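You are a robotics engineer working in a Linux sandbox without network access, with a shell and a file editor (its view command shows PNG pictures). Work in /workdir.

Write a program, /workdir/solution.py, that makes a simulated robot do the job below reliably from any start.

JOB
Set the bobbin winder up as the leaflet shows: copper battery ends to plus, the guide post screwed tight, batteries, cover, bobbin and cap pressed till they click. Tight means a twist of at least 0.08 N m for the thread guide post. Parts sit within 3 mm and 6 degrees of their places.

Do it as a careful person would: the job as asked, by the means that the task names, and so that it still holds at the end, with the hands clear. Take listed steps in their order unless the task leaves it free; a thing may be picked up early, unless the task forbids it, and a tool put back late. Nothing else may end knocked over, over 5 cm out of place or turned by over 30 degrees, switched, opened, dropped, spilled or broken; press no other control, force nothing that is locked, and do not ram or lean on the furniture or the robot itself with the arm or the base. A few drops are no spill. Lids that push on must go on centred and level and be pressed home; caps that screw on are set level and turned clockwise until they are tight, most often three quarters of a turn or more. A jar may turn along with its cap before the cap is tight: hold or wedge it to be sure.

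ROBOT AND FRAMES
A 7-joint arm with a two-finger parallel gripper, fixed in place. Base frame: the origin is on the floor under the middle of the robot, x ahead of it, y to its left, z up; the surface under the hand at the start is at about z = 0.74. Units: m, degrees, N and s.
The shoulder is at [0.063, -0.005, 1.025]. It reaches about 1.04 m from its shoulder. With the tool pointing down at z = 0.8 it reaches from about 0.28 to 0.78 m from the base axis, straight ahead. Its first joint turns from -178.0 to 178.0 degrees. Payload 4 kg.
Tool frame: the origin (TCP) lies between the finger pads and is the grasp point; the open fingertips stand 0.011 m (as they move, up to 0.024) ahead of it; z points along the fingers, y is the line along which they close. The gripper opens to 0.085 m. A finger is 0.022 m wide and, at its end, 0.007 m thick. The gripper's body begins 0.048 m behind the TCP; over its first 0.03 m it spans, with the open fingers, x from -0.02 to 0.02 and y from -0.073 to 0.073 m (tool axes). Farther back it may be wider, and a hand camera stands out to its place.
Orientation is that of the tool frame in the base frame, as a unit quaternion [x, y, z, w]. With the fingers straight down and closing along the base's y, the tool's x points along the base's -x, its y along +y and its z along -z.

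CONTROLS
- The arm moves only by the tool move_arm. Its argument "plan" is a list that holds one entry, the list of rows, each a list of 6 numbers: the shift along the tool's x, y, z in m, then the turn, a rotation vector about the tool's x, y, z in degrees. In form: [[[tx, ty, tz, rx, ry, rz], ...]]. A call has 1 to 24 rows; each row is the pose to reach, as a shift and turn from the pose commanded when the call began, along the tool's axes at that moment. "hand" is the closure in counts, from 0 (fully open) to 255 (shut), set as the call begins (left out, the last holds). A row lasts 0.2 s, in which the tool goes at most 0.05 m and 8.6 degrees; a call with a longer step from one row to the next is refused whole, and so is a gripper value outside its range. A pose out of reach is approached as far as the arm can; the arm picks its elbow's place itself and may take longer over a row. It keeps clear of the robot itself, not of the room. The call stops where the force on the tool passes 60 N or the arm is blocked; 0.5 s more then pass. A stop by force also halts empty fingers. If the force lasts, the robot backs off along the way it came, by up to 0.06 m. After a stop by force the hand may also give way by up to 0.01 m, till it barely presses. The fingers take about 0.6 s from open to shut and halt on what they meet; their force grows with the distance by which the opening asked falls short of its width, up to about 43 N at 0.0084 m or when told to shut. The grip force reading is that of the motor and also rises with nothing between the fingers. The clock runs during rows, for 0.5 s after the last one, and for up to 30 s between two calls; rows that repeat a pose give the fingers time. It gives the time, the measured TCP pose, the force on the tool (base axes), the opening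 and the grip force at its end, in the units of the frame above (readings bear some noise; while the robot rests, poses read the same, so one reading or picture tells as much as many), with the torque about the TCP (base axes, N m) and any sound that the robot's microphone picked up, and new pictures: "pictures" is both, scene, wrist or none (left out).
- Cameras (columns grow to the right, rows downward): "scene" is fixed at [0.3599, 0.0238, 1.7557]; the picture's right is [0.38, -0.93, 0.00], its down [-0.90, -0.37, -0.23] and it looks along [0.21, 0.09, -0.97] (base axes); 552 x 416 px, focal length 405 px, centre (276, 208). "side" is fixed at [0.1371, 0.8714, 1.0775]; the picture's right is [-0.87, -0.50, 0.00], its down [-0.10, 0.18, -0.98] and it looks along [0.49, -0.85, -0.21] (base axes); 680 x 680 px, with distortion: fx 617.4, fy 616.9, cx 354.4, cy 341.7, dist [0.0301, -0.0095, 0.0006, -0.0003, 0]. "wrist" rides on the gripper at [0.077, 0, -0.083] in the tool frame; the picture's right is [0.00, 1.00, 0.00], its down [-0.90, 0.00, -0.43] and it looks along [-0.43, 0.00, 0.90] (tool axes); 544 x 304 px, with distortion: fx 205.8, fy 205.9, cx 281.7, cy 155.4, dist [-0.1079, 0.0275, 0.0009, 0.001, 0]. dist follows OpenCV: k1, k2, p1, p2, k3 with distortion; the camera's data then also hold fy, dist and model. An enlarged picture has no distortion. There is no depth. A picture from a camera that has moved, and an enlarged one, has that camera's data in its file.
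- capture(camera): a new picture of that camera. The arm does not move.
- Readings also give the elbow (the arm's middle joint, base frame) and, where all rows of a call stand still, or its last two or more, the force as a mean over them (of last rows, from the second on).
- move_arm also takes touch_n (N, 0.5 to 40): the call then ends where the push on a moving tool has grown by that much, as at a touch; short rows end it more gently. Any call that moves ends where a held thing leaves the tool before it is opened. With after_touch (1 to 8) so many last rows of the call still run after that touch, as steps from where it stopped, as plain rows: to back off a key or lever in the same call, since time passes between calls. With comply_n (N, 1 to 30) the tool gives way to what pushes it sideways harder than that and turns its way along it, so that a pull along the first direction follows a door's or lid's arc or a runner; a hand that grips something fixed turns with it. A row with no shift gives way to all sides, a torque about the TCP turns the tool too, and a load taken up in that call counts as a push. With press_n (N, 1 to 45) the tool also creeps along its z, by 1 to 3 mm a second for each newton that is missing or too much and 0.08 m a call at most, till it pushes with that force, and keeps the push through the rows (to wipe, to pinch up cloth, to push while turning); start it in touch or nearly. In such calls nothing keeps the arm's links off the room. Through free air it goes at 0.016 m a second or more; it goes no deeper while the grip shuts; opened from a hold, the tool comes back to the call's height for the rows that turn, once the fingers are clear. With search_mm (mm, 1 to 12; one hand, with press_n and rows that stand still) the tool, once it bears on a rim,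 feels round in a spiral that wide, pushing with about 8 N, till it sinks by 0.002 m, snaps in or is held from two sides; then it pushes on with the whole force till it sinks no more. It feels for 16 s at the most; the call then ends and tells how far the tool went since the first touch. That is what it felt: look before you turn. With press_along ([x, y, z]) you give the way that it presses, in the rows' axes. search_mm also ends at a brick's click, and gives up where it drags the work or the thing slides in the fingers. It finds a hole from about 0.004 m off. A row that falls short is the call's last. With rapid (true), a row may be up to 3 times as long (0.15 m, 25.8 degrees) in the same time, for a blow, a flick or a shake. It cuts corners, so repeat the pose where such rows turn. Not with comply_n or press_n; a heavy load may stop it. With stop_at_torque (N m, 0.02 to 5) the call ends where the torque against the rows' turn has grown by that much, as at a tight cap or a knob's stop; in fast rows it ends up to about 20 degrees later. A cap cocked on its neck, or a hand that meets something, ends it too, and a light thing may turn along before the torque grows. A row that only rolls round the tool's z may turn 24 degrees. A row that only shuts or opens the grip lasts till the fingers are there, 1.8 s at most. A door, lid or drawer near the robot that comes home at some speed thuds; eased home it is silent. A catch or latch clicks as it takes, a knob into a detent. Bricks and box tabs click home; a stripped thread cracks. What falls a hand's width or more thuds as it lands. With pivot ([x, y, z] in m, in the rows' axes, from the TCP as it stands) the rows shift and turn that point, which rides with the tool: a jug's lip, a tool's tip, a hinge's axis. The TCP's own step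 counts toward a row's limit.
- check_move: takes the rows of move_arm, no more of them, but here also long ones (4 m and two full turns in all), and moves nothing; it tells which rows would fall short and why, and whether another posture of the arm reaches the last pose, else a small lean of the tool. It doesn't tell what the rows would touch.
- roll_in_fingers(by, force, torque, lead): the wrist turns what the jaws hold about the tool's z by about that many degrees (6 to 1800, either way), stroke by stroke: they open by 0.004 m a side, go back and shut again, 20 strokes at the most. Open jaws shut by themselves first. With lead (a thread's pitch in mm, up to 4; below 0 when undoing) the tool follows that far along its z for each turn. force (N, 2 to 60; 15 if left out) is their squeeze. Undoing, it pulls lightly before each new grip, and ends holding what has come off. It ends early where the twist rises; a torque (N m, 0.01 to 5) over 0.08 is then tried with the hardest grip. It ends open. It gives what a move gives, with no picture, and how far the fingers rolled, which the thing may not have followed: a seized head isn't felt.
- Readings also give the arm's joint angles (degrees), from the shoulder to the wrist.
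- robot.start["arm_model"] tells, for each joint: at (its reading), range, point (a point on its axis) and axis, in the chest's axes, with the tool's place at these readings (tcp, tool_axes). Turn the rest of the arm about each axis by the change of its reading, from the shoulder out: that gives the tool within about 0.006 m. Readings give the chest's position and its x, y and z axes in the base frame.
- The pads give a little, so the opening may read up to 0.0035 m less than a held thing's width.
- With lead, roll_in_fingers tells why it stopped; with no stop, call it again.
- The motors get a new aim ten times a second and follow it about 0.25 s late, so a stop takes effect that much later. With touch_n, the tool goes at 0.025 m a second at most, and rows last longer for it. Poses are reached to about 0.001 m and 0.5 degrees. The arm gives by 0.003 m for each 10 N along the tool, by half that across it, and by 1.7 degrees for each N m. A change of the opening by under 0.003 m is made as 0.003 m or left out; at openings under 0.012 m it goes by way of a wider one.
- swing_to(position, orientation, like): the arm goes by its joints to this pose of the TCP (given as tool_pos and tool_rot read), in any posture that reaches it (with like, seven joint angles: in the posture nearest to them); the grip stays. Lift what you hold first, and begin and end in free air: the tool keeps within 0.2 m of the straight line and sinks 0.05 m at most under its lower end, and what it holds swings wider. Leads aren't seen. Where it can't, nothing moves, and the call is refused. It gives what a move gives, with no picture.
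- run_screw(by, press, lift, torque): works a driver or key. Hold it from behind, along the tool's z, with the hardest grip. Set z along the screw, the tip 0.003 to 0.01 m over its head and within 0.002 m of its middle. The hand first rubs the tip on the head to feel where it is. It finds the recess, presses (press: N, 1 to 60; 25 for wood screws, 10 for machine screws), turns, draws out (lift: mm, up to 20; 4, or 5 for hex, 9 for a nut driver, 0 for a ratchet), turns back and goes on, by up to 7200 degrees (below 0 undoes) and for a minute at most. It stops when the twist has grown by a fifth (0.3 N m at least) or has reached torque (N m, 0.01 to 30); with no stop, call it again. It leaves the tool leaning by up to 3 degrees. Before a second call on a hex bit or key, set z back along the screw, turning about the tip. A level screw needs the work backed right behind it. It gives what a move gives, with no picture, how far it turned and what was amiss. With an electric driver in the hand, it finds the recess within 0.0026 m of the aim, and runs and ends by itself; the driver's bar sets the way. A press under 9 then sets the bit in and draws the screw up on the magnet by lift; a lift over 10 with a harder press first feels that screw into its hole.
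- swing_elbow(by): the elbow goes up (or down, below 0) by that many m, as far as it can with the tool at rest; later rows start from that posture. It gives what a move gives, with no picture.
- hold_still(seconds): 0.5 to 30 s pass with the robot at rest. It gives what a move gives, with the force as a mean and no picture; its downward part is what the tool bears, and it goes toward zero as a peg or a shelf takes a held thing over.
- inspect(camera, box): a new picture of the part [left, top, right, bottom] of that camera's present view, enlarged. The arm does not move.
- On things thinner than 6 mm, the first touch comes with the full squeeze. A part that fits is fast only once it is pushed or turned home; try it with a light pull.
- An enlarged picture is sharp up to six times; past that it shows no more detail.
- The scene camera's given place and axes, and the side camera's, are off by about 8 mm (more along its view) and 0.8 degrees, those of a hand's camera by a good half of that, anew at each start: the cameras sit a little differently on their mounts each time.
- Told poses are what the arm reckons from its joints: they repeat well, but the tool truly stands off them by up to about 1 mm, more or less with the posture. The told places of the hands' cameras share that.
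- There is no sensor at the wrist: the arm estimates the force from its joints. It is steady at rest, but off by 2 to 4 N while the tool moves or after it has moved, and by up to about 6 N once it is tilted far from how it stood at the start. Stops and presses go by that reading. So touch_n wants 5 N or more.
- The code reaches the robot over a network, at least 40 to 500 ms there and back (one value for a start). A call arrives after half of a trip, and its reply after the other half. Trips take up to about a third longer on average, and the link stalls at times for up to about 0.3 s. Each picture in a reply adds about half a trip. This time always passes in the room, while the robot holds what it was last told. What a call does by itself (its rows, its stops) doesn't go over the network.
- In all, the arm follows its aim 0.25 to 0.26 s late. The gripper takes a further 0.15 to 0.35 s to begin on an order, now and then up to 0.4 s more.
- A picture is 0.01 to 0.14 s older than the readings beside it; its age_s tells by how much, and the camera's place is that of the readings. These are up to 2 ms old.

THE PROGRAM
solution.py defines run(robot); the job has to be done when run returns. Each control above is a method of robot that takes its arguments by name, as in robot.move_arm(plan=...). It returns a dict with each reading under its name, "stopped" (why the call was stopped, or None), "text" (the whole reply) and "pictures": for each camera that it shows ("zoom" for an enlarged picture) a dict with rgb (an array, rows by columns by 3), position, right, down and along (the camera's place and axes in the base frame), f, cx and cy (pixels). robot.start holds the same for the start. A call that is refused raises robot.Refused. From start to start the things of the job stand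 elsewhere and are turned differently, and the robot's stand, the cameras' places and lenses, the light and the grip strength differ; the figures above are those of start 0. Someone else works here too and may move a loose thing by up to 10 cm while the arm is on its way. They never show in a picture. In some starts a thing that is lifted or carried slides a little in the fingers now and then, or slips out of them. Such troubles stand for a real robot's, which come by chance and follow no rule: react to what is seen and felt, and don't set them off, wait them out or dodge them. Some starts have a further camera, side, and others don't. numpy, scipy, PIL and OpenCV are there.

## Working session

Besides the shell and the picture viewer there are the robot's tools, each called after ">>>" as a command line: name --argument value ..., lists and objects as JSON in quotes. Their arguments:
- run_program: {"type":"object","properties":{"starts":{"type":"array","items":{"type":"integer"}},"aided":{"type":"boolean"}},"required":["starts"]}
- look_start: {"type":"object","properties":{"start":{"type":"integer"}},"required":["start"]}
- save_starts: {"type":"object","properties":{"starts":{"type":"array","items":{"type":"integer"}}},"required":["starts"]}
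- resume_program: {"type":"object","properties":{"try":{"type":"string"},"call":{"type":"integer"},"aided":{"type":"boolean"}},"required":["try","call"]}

Start 0 reads:
clock: 0.0
tool_pos: [0.4337, 0.2924, 1.0101]
tool_rot: [0.0, 1.0, 0.0, 0.0]
force: [0.0, 0.0, 0.1]
wrist_torque: [-0.01, -0.01, 0.0]
width: 0.0853
grasp_force: 0.1
joint angles: [28.2, 25.3, -15.0, 81.7, 6.6, 73.9, 136.3]
elbow: [0.2201, 0.0791, 1.4061]
chest position: [0.0002, 0.0001, 1.025]
chest axes: [[1.0, 0.0, 0.0], [0.0, 1.0, 0.0], [0.0, 0.0, 1.0]]
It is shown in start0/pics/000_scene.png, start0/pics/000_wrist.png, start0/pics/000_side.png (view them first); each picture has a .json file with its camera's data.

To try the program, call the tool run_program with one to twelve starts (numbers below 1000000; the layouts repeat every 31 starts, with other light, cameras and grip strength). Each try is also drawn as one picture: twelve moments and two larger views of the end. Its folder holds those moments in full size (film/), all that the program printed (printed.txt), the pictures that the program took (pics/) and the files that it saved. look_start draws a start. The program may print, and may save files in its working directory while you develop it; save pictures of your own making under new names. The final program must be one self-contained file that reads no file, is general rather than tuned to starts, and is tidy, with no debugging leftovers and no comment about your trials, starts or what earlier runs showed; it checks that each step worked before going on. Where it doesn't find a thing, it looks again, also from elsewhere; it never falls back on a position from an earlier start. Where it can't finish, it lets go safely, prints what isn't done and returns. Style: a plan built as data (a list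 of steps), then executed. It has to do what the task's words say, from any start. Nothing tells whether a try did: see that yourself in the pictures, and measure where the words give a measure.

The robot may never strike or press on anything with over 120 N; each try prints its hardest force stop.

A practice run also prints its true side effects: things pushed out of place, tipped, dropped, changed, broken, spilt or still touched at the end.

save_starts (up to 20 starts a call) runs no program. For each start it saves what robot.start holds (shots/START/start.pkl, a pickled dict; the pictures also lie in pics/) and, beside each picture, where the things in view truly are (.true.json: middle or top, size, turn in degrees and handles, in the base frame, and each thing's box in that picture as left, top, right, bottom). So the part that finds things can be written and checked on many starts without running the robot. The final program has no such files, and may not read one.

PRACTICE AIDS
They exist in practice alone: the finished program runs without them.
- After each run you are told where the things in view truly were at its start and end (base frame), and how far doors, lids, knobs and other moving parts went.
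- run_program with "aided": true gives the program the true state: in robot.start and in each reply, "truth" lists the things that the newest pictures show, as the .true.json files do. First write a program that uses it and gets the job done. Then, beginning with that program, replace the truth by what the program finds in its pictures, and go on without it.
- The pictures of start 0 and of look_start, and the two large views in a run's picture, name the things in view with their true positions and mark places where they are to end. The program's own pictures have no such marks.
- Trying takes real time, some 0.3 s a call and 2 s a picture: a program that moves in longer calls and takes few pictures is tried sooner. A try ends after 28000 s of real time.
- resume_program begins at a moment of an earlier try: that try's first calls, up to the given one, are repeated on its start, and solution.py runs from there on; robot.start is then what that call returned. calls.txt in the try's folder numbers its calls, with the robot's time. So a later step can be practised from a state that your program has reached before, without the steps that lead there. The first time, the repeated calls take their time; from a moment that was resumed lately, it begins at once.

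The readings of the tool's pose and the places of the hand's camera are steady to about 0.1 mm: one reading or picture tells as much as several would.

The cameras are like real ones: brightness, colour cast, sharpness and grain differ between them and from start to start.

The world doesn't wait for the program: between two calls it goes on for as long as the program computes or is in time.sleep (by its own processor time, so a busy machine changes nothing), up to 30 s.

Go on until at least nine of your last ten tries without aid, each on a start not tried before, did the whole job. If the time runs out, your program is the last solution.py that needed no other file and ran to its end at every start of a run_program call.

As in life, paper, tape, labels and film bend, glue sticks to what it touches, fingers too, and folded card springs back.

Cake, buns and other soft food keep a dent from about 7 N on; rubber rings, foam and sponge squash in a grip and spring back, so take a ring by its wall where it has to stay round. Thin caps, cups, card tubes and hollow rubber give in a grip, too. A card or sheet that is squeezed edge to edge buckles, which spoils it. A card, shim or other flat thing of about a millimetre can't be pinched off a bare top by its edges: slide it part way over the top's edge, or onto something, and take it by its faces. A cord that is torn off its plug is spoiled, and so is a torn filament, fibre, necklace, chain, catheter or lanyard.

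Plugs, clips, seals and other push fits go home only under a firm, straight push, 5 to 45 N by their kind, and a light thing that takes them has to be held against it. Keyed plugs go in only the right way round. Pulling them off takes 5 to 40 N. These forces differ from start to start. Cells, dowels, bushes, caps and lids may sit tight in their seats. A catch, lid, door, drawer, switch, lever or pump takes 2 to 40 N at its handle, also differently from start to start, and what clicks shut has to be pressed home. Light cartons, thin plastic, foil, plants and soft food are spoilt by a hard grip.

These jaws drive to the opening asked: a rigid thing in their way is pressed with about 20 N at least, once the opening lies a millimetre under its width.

```bash
cd /workdir; ls -laR . | head -50; cat start0/pics/*.json; nproc; free -g; python3 -c "import cv2, scipy, numpy; print(cv2.__version__, scipy.__version__, numpy.__version__)"
```

```text
.:
total 16
drwxr-xr-x  4 agent agent 4096 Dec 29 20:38 .
drwxr-xr-x 22 root  root  4096 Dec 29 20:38 ..
drwxr-xr-x  2 agent agent 4096 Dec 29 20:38 pics
drwxr-xr-x  3 agent agent 4096 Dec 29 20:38 start0

./pics:
total 8
drwxr-xr-x 2 agent agent 4096 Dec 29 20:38 .
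drwxr-xr-x 4 agent agent 4096 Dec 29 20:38 ..

./start0:
total 12
drwxr-xr-x 3 agent agent 4096 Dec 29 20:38 .
drwxr-xr-x 4 agent agent 4096 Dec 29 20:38 ..
drwxr-xr-x 2 agent agent 4096 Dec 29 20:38 pics

./start0/pics:
total 1116
drwxr-xr-x 2 agent agent   4096 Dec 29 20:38 .
drwxr-xr-x 3 agent agent   4096 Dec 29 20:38 ..
-rw-r--r-- 1 agent agent    198 Jan  1  1970 000_scene.json
-rw-r--r-- 1 agent agent 383413 Jan  1  1970 000_scene.png
-rw-r--r-- 1 agent agent    276 Jan  1  1970 000_side.json
-rw-r--r-- 1 agent agent 521281 Jan  1  1970 000_side.png
-rw-r--r-- 1 agent agent    272 Jan  1  1970 000_wrist.json
-rw-r--r-- 1 agent agent 211086 Jan  1  1970 000_wrist.png
{"position": [0.3599, 0.0238, 1.7557], "right": [0.3772, -0.9261, 0.0], "down": [-0.9014, -0.3671, -0.2297], "along": [0.2127, 0.0866, -0.9733], "f": 404.9, "cx": 276.0, "cy": 208.0, "age_s": 0.026}{"position": [0.1371, 0.8714, 1.0775], "right": [-0.866, -0.5001, 0.0], "down": [-0.1045, 0.1811, -0.9779], "along": [0.489, -0.8469, -0.2091], "f": 617.4, "cx": 354.4, "cy": 341.7, "fy": 616.9, "dist": [0.0301, -0.0095, 0.0006, -0.0003, 0], "model": "radial", "age_s": 0.023}{"position": [0.3564, 0.2923, 1.094], "right": [-0.0002, 1.0, -0.0002], "down": [0.9024, 0.0002, 0.4309], "along": [0.431, -0.0001, -0.9024], "f": 205.8, "cx": 281.7, "cy": 155.4, "fy": 205.9, "dist": [-0.1079, 0.0275, 0.0009, 0.001, 0], "model": "radial", "age_s": 0.038}2
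               total        used        free      shared  buff/cache   available
Mem:               3           0           3           0           0           3
Swap:              0           0           0
4.12.0 1.16.1 2.3.5
```

View /workdir/start0/pics/000_scene.png

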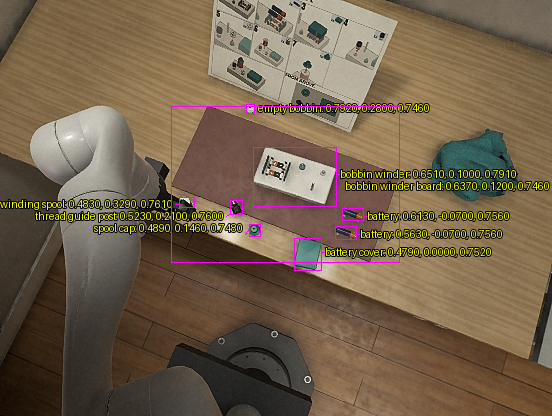

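View /workdir/start0/pics/000_wrist.png

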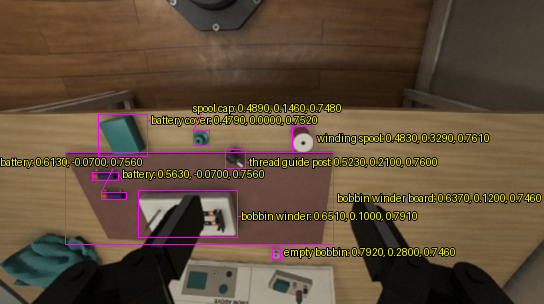

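View /workdir/start0/pics/000_side.png

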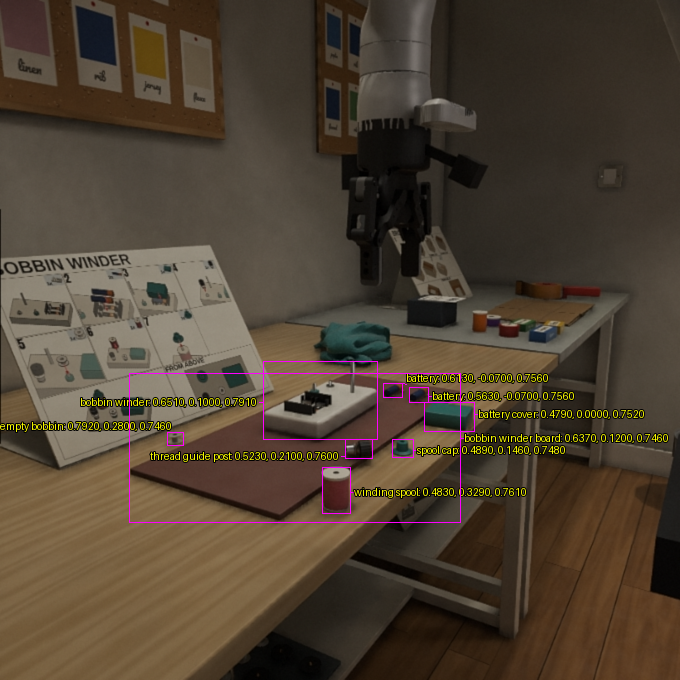

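>>> save_starts --starts '[0,1,2,3,4,5,6,7,8,9,10,11]'

```text
shots/0: start.pkl, pics/000_scene.true.json, pics/000_wrist.true.json, pics/000_side.true.json
shots/1: start.pkl, pics/000_scene.true.json, pics/000_wrist.true.json, pics/000_side.true.json
shots/2: start.pkl, pics/000_scene.true.json, pics/000_wrist.true.json, pics/000_side.true.json
shots/3: start.pkl, pics/000_scene.true.json, pics/000_wrist.true.json, pics/000_side.true.json
shots/4: start.pkl, pics/000_scene.true.json, pics/000_wrist.true.json, pics/000_side.true.json
shots/5: start.pkl, pics/000_scene.true.json, pics/000_wrist.true.json, pics/000_side.true.json
shots/6: start.pkl, pics/000_scene.true.json, pics/000_wrist.true.json, pics/000_side.true.json
shots/7: start.pkl, pics/000_scene.true.json, pics/000_wrist.true.json, pics/000_side.true.json
shots/8: start.pkl, pics/000_scene.true.json, pics/000_wrist.true.json, pics/000_side.true.json
shots/9: start.pkl, pics/000_scene.true.json, pics/000_wrist.true.json, pics/000_side.true.json
shots/10: start.pkl, pics/000_scene.true.json, pics/000_wrist.true.json, pics/000_side.true.json
shots/11: start.pkl, pics/000_scene.true.json, pics/000_wrist.true.json, pics/000_side.true.json
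```

```bash
cd /workdir; ls -R shots | head -40; cat shots/0/pics/*scene.true.json; python3 -c "
import pickle
s=pickle.load(open('shots/0/start.pkl','rb'))
for k,v in s.items():
    if k!='pictures': print(k, ':', v)
for k,v in s['pictures'].items(): print(k, {a:b for a,b in v.items() if a!='rgb'})
"
```

```text
shots:
0
1
10
11
2
3
4
5
6
7
8
9

shots/0:
pics
start.pkl

shots/0/pics:
000_scene.json
000_scene.png
000_scene.true.json
000_side.json
000_side.png
000_side.true.json
000_wrist.json
000_wrist.png
000_wrist.true.json

shots/1:
pics
start.pkl

shots/1/pics:
000_scene.json
000_scene.png
000_scene.true.json
000_side.json
000_side.png
000_side.true.json
{"time_s": 0.0, "things": [{"name": "bobbin winder", "centre": [0.651, 0.1, 0.791], "size": [0.19, 0.1, 0.084], "yaw": 92.0, "tilt": 0, "foot_top_z": [0.749, 0.833], "box": [253, 147, 336, 206]}, {"name": "winding spool", "centre": [0.483, 0.329, 0.761], "size": [0.032, 0.03, 0.042], "yaw": -88.0, "tilt": 0, "foot_top_z": [0.74, 0.782], "box": [179, 197, 194, 207]}, {"name": "battery", "centre": [0.563, -0.07, 0.756], "size": [0.05, 0.014, 0.015], "yaw": -90.0, "tilt": 9, "foot_top_z": [0.748, 0.764], "box": [335, 226, 356, 239]}, {"name": "battery", "centre": [0.613, -0.07, 0.756], "size": [0.05, 0.014, 0.015], "yaw": -90.0, "tilt": 9, "foot_top_z": [0.748, 0.764], "box": [342, 208, 363, 220]}, {"name": "battery cover", "centre": [0.479, 0.0, 0.752], "size": [0.068, 0.055, 0.024], "yaw": 8.0, "tilt": 0, "foot_top_z": [0.74, 0.764], "box": [294, 238, 321, 270]}, {"name": "thread guide post", "centre": [0.523, 0.21, 0.76], "size": [0.022, 0.022, 0.032], "yaw": 43.0, "tilt": 90, "foot_top_z": [0.749, 0.771], "box": [230, 200, 242, 214]}, {"name": "empty bobbin", "centre": [0.792, 0.28, 0.746], "size": [0.021, 0.02, 0.012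], "yaw": -134.0, "tilt": 0, "foot_top_z": [0.74, 0.752], "box": [246, 104, 254, 113]}, {"name": "spool cap", "centre": [0.489, 0.146, 0.748], "size": [0.03, 0.029, 0.016], "yaw": -125.0, "tilt": 0, "foot_top_z": [0.74, 0.756], "box": [249, 224, 260, 236]}, {"name": "bobbin winder board", "centre": [0.637, 0.12, 0.746], "size": [0.54, 0.24, 0.012], "yaw": -90.0, "tilt": 0, "foot_top_z": [0.74, 0.752], "box": [171, 106, 399, 262]}]}stopped : None
text : clock: 0.0
tool_pos: [0.4337, 0.2924, 1.0101]
tool_rot: [0.0, 1.0, 0.0, 0.0]
force: [0.0, 0.0, 0.1]
wrist_torque: [-0.01, -0.01, 0.0]
width: 0.0853
grasp_force: 0.1
joint angles: [28.2, 25.3, -15.0, 81.7, 6.6, 73.9, 136.3]
elbow: [0.2201, 0.0791, 1.4061]
chest position: [0.0002, 0.0001, 1.025]
chest axes: [[1.0, 0.0, 0.0], [0.0, 1.0, 0.0], [0.0, 0.0, 1.0]]
clock : 0.0
tool_pos : [0.4337, 0.2924, 1.0101]
tool_rot : [0.0, 1.0, 0.0, 0.0]
force : [0.0, 0.0, 0.1]
wrist_torque : [-0.01, -0.01, 0.0]
width : 0.0853
grasp_force : 0.1
joint angles : [28.2, 25.3, -15.0, 81.7, 6.6, 73.9, 136.3]
elbow : [0.2201, 0.0791, 1.4061]
chest position : [0.0002, 0.0001, 1.025]
chest axes : [[1.0, 0.0, 0.0], [0.0, 1.0, 0.0], [0.0, 0.0, 1.0]]
arm_model : {'at': [28.17, 25.27, -14.99, 81.68, 6.6, 73.92, 136.35], 'range': [[-175.0, 175.0], [-126.0, 126.0], [-175.0, 175.0], [2.0, 145.0], [-175.0, 175.0], [-117.0, 117.0], [-175.0, 175.0]], 'point': [[0.06, 0.0, -0.1284], [0.0625, -0.0047, 0.0], [0.1447, 0.032, 0.1902], [0.2197, 0.0791, 0.3812], [0.3604, 0.222, 0.3241], [0.434, 0.2924, 0.2948], [0.4339, 0.2925, 0.1273]], 'axis': [[0.0, 0.0, 1.0], [-0.472, 0.8816, 0.0], [-0.3763, -0.2015, -0.9043], [-0.6622, 0.7412, 0.1104], [-0.6956, -0.6628, 0.2771], [-0.6898, 0.724, 0.0], [0.0002, 0.0001, 1.0]], 'slides': [False, False, False, False, False, False, False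], 'tcp': [0.4338, 0.2925, -0.0147], 'tool_axes': [[-1.0, 0.0007, 0.0002], [0.0007, 1.0, -0.0001], [-0.0002, -0.0001, -1.0]]}
scene {'position': array([0.3599, 0.0238, 1.7557]), 'right': array([ 0.3772, -0.9261,  0.    ]), 'down': array([-0.9014, -0.3671, -0.2297]), 'along': array([ 0.2127,  0.0866, -0.9733]), 'f': 404.9, 'cx': 276.0, 'cy': 208.0, 'age_s': 0.026}
wrist {'position': array([0.3564, 0.2923, 1.094 ]), 'right': array([-2.e-04,  1.e+00, -2.e-04]), 'down': array([9.024e-01, 2.000e-04, 4.309e-01]), 'along': array([ 4.310e-01, -1.000e-04, -9.024e-01]), 'f': 205.8, 'cx': 281.7, 'cy': 155.4, 'fy': 205.9, 'dist': array([-0.1079,  0.0275,  0.0009,  0.001 ,  0.    ]), 'model': 'radial', 'age_s': 0.038}
side {'position': array([0.1371, 0.8714, 1.0775]), 'right': array([-0.866 , -0.5001,  0.    ]), 'down': array([-0.1045,  0.1811, -0.9779]), 'along': array([ 0.489 , -0.8469, -0.2091]), 'f': 617.4, 'cx': 354.4, 'cy': 341.7, 'fy': 616.9, 'dist': array([ 0.0301, -0.0095,  0.0006, -0.0003,  0.    ]), 'model': 'radial', 'age_s': 0.023}
```

>>> save_starts --starts '[12,13,14,15,16,17,18,19,20,21,22,23,24,25,26,27,28,29,30]'

```text
shots/12: start.pkl, pics/000_scene.true.json, pics/000_wrist.true.json, pics/000_side.true.json
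shots/13: start.pkl, pics/000_scene.true.json, pics/000_wrist.true.json, pics/000_side.true.json
shots/14: start.pkl, pics/000_scene.true.json, pics/000_wrist.true.json, pics/000_side.true.json
shots/15: start.pkl, pics/000_scene.true.json, pics/000_wrist.true.json, pics/000_side.true.json
shots/16: start.pkl, pics/000_scene.true.json, pics/000_wrist.true.json, pics/000_side.true.json
shots/17: start.pkl, pics/000_scene.true.json, pics/000_wrist.true.json, pics/000_side.true.json
shots/18: start.pkl, pics/000_scene.true.json, pics/000_wrist.true.json, pics/000_side.true.json
shots/19: start.pkl, pics/000_scene.true.json, pics/000_wrist.true.json, pics/000_side.true.json
shots/20: start.pkl, pics/000_scene.true.json, pics/000_wrist.true.json, pics/000_side.true.json
shots/21: start.pkl, pics/000_scene.true.json, pics/000_wrist.true.json, pics/000_side.true.json
shots/22: start.pkl, pics/000_scene.true.json, pics/000_wrist.true.json, pics/000_side.true.json
shots/23: start.pkl, pics/000_scene.true.json, pics/000_wrist.true.json, pics/000_side.true.json
shots/24: start.pkl, pics/000_scene.true.json, pics/000_wrist.true.json, pics/000_side.true.json
shots/25: start.pkl, pics/000_scene.true.json, pics/000_wrist.true.json, pics/000_side.true.json
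shots/26: start.pkl, pics/000_scene.true.json, pics/000_wrist.true.json, pics/000_side.true.json
shots/27: start.pkl, pics/000_scene.true.json, pics/000_wrist.true.json, pics/000_side.true.json
shots/28: start.pkl, pics/000_scene.true.json, pics/000_wrist.true.json, pics/000_side.true.json
shots/29: start.pkl, pics/000_scene.true.json, pics/000_wrist.true.json, pics/000_side.true.json
shots/30: start.pkl, pics/000_scene.true.json, pics/000_wrist.true.json, pics/000_side.true.json
```

```bash
cd /workdir; cat > solution.py <<'E'
import numpy as np, cv2
def run(robot):
    def z(cam, box, name):
        r = robot.inspect(camera=cam, box=box)
        p = r['pictures']['zoom']
        print(name, p['rgb'].shape, {k:v for k,v in p.items() if k!='rgb'})
        cv2.imwrite(name+'.png', p['rgb'][...,::-1])
    z('scene',[200,0,400,140],'leaf')
    z('scene',[205,0,305,70],'leaf1')
    z('scene',[295,0,400,75],'leaf2')
    z('scene',[205,35,305,105],'leaf3')
    z('scene',[270,60,370,135],'leaf4')
    z('scene',[250,140,340,210],'wind')
    z('side',[0,240,280,470],'leafs')
    z('side',[0,260,130,350],'leafs1')
    z('side',[120,250,250,340],'leafs2')
    z('side',[10,320,140,410],'leafs3')
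    z('side',[130,310,270,410],'leafs4')
    z('side',[260,350,390,450],'winds')
    z('side',[320,370,480,520],'parts')
E
```

```text
(no output)
```

>>> run_program --starts '[0]'

```text
start 0: the program ran to its end; ended at 3 s after 13 calls; force stops 0; side effects: none; picture: runs/003_start0/film.png
truly, at the start (base frame, m): bobbin winder middle [0.651, 0.1, 0.791], turned 92.0 degrees; winding spool middle [0.483, 0.329, 0.761], turned -88.0 degrees; battery middle [0.563, -0.07, 0.756], turned -90.0 degrees; battery middle [0.613, -0.07, 0.756], turned -90.0 degrees; battery cover middle [0.479, 0.0, 0.752], turned 8.0 degrees; thread guide post middle [0.523, 0.21, 0.76], turned 43.0 degrees; empty bobbin middle [0.792, 0.28, 0.746], turned -134.0 degrees; spool cap middle [0.489, 0.146, 0.748], turned -125.0 degrees; bobbin winder board middle [0.637, 0.12, 0.746], turned -90.0 degrees
truly, at the end (base frame, m): bobbin winder middle [0.651, 0.1, 0.791], turned 92.0 degrees; winding spool middle [0.483, 0.329, 0.761], turned -88.0 degrees; battery middle [0.563, -0.07, 0.756], turned -90.0 degrees; battery middle [0.613, -0.07, 0.756], turned -90.0 degrees; battery cover middle [0.479, 0.0, 0.752], turned 8.0 degrees; thread guide post middle [0.523, 0.21, 0.76], turned 43.0 degrees; empty bobbin middle [0.792, 0.28, 0.746], turned -134.0 degrees; spool cap middle [0.489, 0.146, 0.748], turned -125.0 degrees; bobbin winder board middle [0.637, 0.12, 0.746], turned -90.0 degrees
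 1.7557]), 'right': array([ 0.3772, -0.9261,  0.    ]), 'down': array([-0.9014, -0.3671, -0.2297]), 'along': array([ 0.2127,  0.0866, -0.9733]), 'f': 2235.3, 'cx': 391.9, 'cy': 969.8, 'age_s': 0.024}
leaf4 (416, 552, 3) {'position': array([0.3599, 0.0238, 1.7557]), 'right': array([ 0.3772, -0.9261,  0.    ]), 'down': array([-0.9014, -0.3671, -0.2297]), 'along': array([ 0.2127,  0.0866, -0.9733]), 'f': 2235.3, 'cx': 33.1, 'cy': 818.0, 'age_s': 0.047}
wind (416, 552, 3) {'position': array([0.3599, 0.0238, 1.7557]), 'right': array([ 0.3772, -0.9261,  0.    ]), 'down': array([-0.9014, -0.3671, -0.2297]), 'along': array([ 0.2127,  0.0866, -0.9733]), 'f': 2406.6, 'cx': 163.1, 'cy': 404.1, 'age_s': 0.047}
leafs (680, 680, 3) {'position': array([0.1371, 0.8714, 1.0775]), 'right': array([-0.866 , -0.5001,  0.    ]), 'down': array([-0.1045,  0.1811, -0.9779]), 'along': array([ 0.489 , -0.8469, -0.2091]), 'f': 1517.7, 'cx': 862.3, 'cy': 307.4, 'age_s': 0.048}
leafs1 (680, 680, 3) {'position': array([0.1371, 0.8714, 1.0775]), 'right': array([-0.866 , -0.5001,  0.    ]), 'down': array([-0.1045,  0.1811, -0.9779]), 'along': array([ 0.489 , -0.8469, -0.2091]), 'f': 3294.7, 'cx': 1872.1, 'cy': 535.5, 'age_s': 0.049}
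leafs2 (680, 680, 3) {'position': array([0.1371, 0.8714, 1.0775]), 'right': array([-0.866 , -0.5001,  0.    ]), 'down': array([-0.1045,  0.1811, -0.9779]), 'along': array([ 0.489 , -0.8469, -0.2091]), 'f': 3252.5, 'cx': 1229.1, 'cy': 586.0, 'age_s': 0.026}
leafs3 (680, 680, 3) {'position': array([0.1371, 0.8714, 1.0775]), 'right': array([-0.866 , -0.5001,  0.    ]), 'down': array([-0.1045,  0.1811, -0.9779]), 'along': array([ 0.489 , -0.8469, -0.2091]), 'f': 3281.9, 'cx': 1814.7, 'cy': 216.7, 'age_s': 0.026}
leafs4 (680, 680, 3) {'position': array([0.1371, 0.8714, 1.0775]), 'right': array([-0.866 , -0.5001,  0.    ]), 'down': array([-0.1045,  0.1811, -0.9779]), 'along': array([ 0.489 , -0.8469, -0.2091]), 'f': 3016.5, 'cx': 1091.8, 'cy': 250.6, 'age_s': 0.026}
winds (680, 680, 3) {'position': array([0.1371, 0.8714, 1.0775]), 'right': array([-0.866 , -0.5001,  0.    ]), 'down': array([-0.1045,  0.1811, -0.9779]), 'along': array([ 0.489 , -0.8469, -0.2091]), 'f': 3231.8, 'cx': 493.6, 'cy': 35.0, 'age_s': 0.026}
parts (680, 680, 3) {'position': array([0.1371, 0.8714, 1.0775]), 'right': array([-0.866 , -0.5001,  0.    ]), 'down': array([-0.1045,  0.1811, -0.9779]), 'along': array([ 0.489 , -0.8469, -0.2091]), 'f': 2626.2, 'cx': 146.3, 'cy': -98.7, 'age_s': 0.017}
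```

```bash
cd /workdir; ls -R runs/003_start0 | head -70; ls; cat runs/003_start0/calls.txt
```

```text
runs/003_start0:
calls.txt
film
film.png
leaf.png
leaf1.png
leaf2.png
leaf3.png
leaf4.png
leafs.png
leafs1.png
leafs2.png
leafs3.png
leafs4.png
parts.png
pics
printed.txt
solution.py
wind.png
winds.png

runs/003_start0/film:
00_0s.png
01_0s.png
02_0s.png
03_0s.png
04_0s.png
05_0s.png
06_3s.png
07_3s.png
08_3s.png
09_3s.png
10_3s.png
11_3s.png

runs/003_start0/pics:
000_scene.json
000_scene.png
000_side.json
000_side.png
000_wrist.json
000_wrist.png
001_zoom.json
001_zoom.png
002_zoom.json
002_zoom.png
003_zoom.json
003_zoom.png
004_zoom.json
004_zoom.png
005_zoom.json
005_zoom.png
006_zoom.json
006_zoom.png
007_zoom.json
007_zoom.png
008_zoom.json
008_zoom.png
009_zoom.json
009_zoom.png
010_zoom.json
010_zoom.png
011_zoom.json
011_zoom.png
012_zoom.json
012_zoom.png
013_zoom.json
013_zoom.png
pics
runs
shots
solution.py
start0
1 0.1 s inspect
2 0.3 s inspect
3 0.5 s inspect
4 0.6 s inspect
5 0.8 s inspect
6 1.0 s inspect
7 1.2 s inspect
8 1.4 s inspect
9 1.6 s inspect
10 1.8 s inspect
11 2.0 s inspect
12 2.2 s inspect
13 2.4 s inspect
```

```bash
cd /workdir; mkdir -p tools v; cat > tools/mont.py <<'E'
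import sys, cv2, numpy as np
# usage: mont.py out cols cellw files...
out=sys.argv[1]; cols=int(sys.argv[2]); w=int(sys.argv[3]); fs=sys.argv[4:]
ims=[]
for f in fs:
    im=cv2.imread(f); s=w/im.shape[1]
    im=cv2.resize(im,None,fx=s,fy=s,interpolation=cv2.INTER_AREA if s<1 else cv2.INTER_CUBIC)
    im=im[:, :w] if im.shape[1]>=w else np.pad(im,((0,0),(0,w-im.shape[1]),(0,0)))
    lab='/'.join(f.split('/')[-3:]).replace('pics/','').replace('.png','')
    cv2.putText(im,lab,(3,12),0,0.4,(0,255,255),1)
    ims.append(im)
h=max(i.shape[0] for i in ims)
ims=[np.pad(i,((0,h-i.shape[0]),(0,0),(0,0))) for i in ims]
while len(ims)%cols: ims.append(np.zeros_like(ims[0]))
cv2.imwrite(out,np.vstack([np.hstack(ims[i:i+cols]) for i in range(0,len(ims),cols)]))
E
R=runs/003_start0; python3 tools/mont.py v/a.png 2 700 $R/leaf1.png $R/leaf2.png $R/leaf3.png $R/leaf4.png;  python3 tools/mont.py v/b.png 2 680 $R/leafs1.png $R/leafs2.png $R/leafs3.png $R/leafs4.png; python3 tools/mont.py v/c.png 2 680 $R/wind.png $R/leaf.png $R/winds.png $R/parts.png
```

```text
(no output)
```

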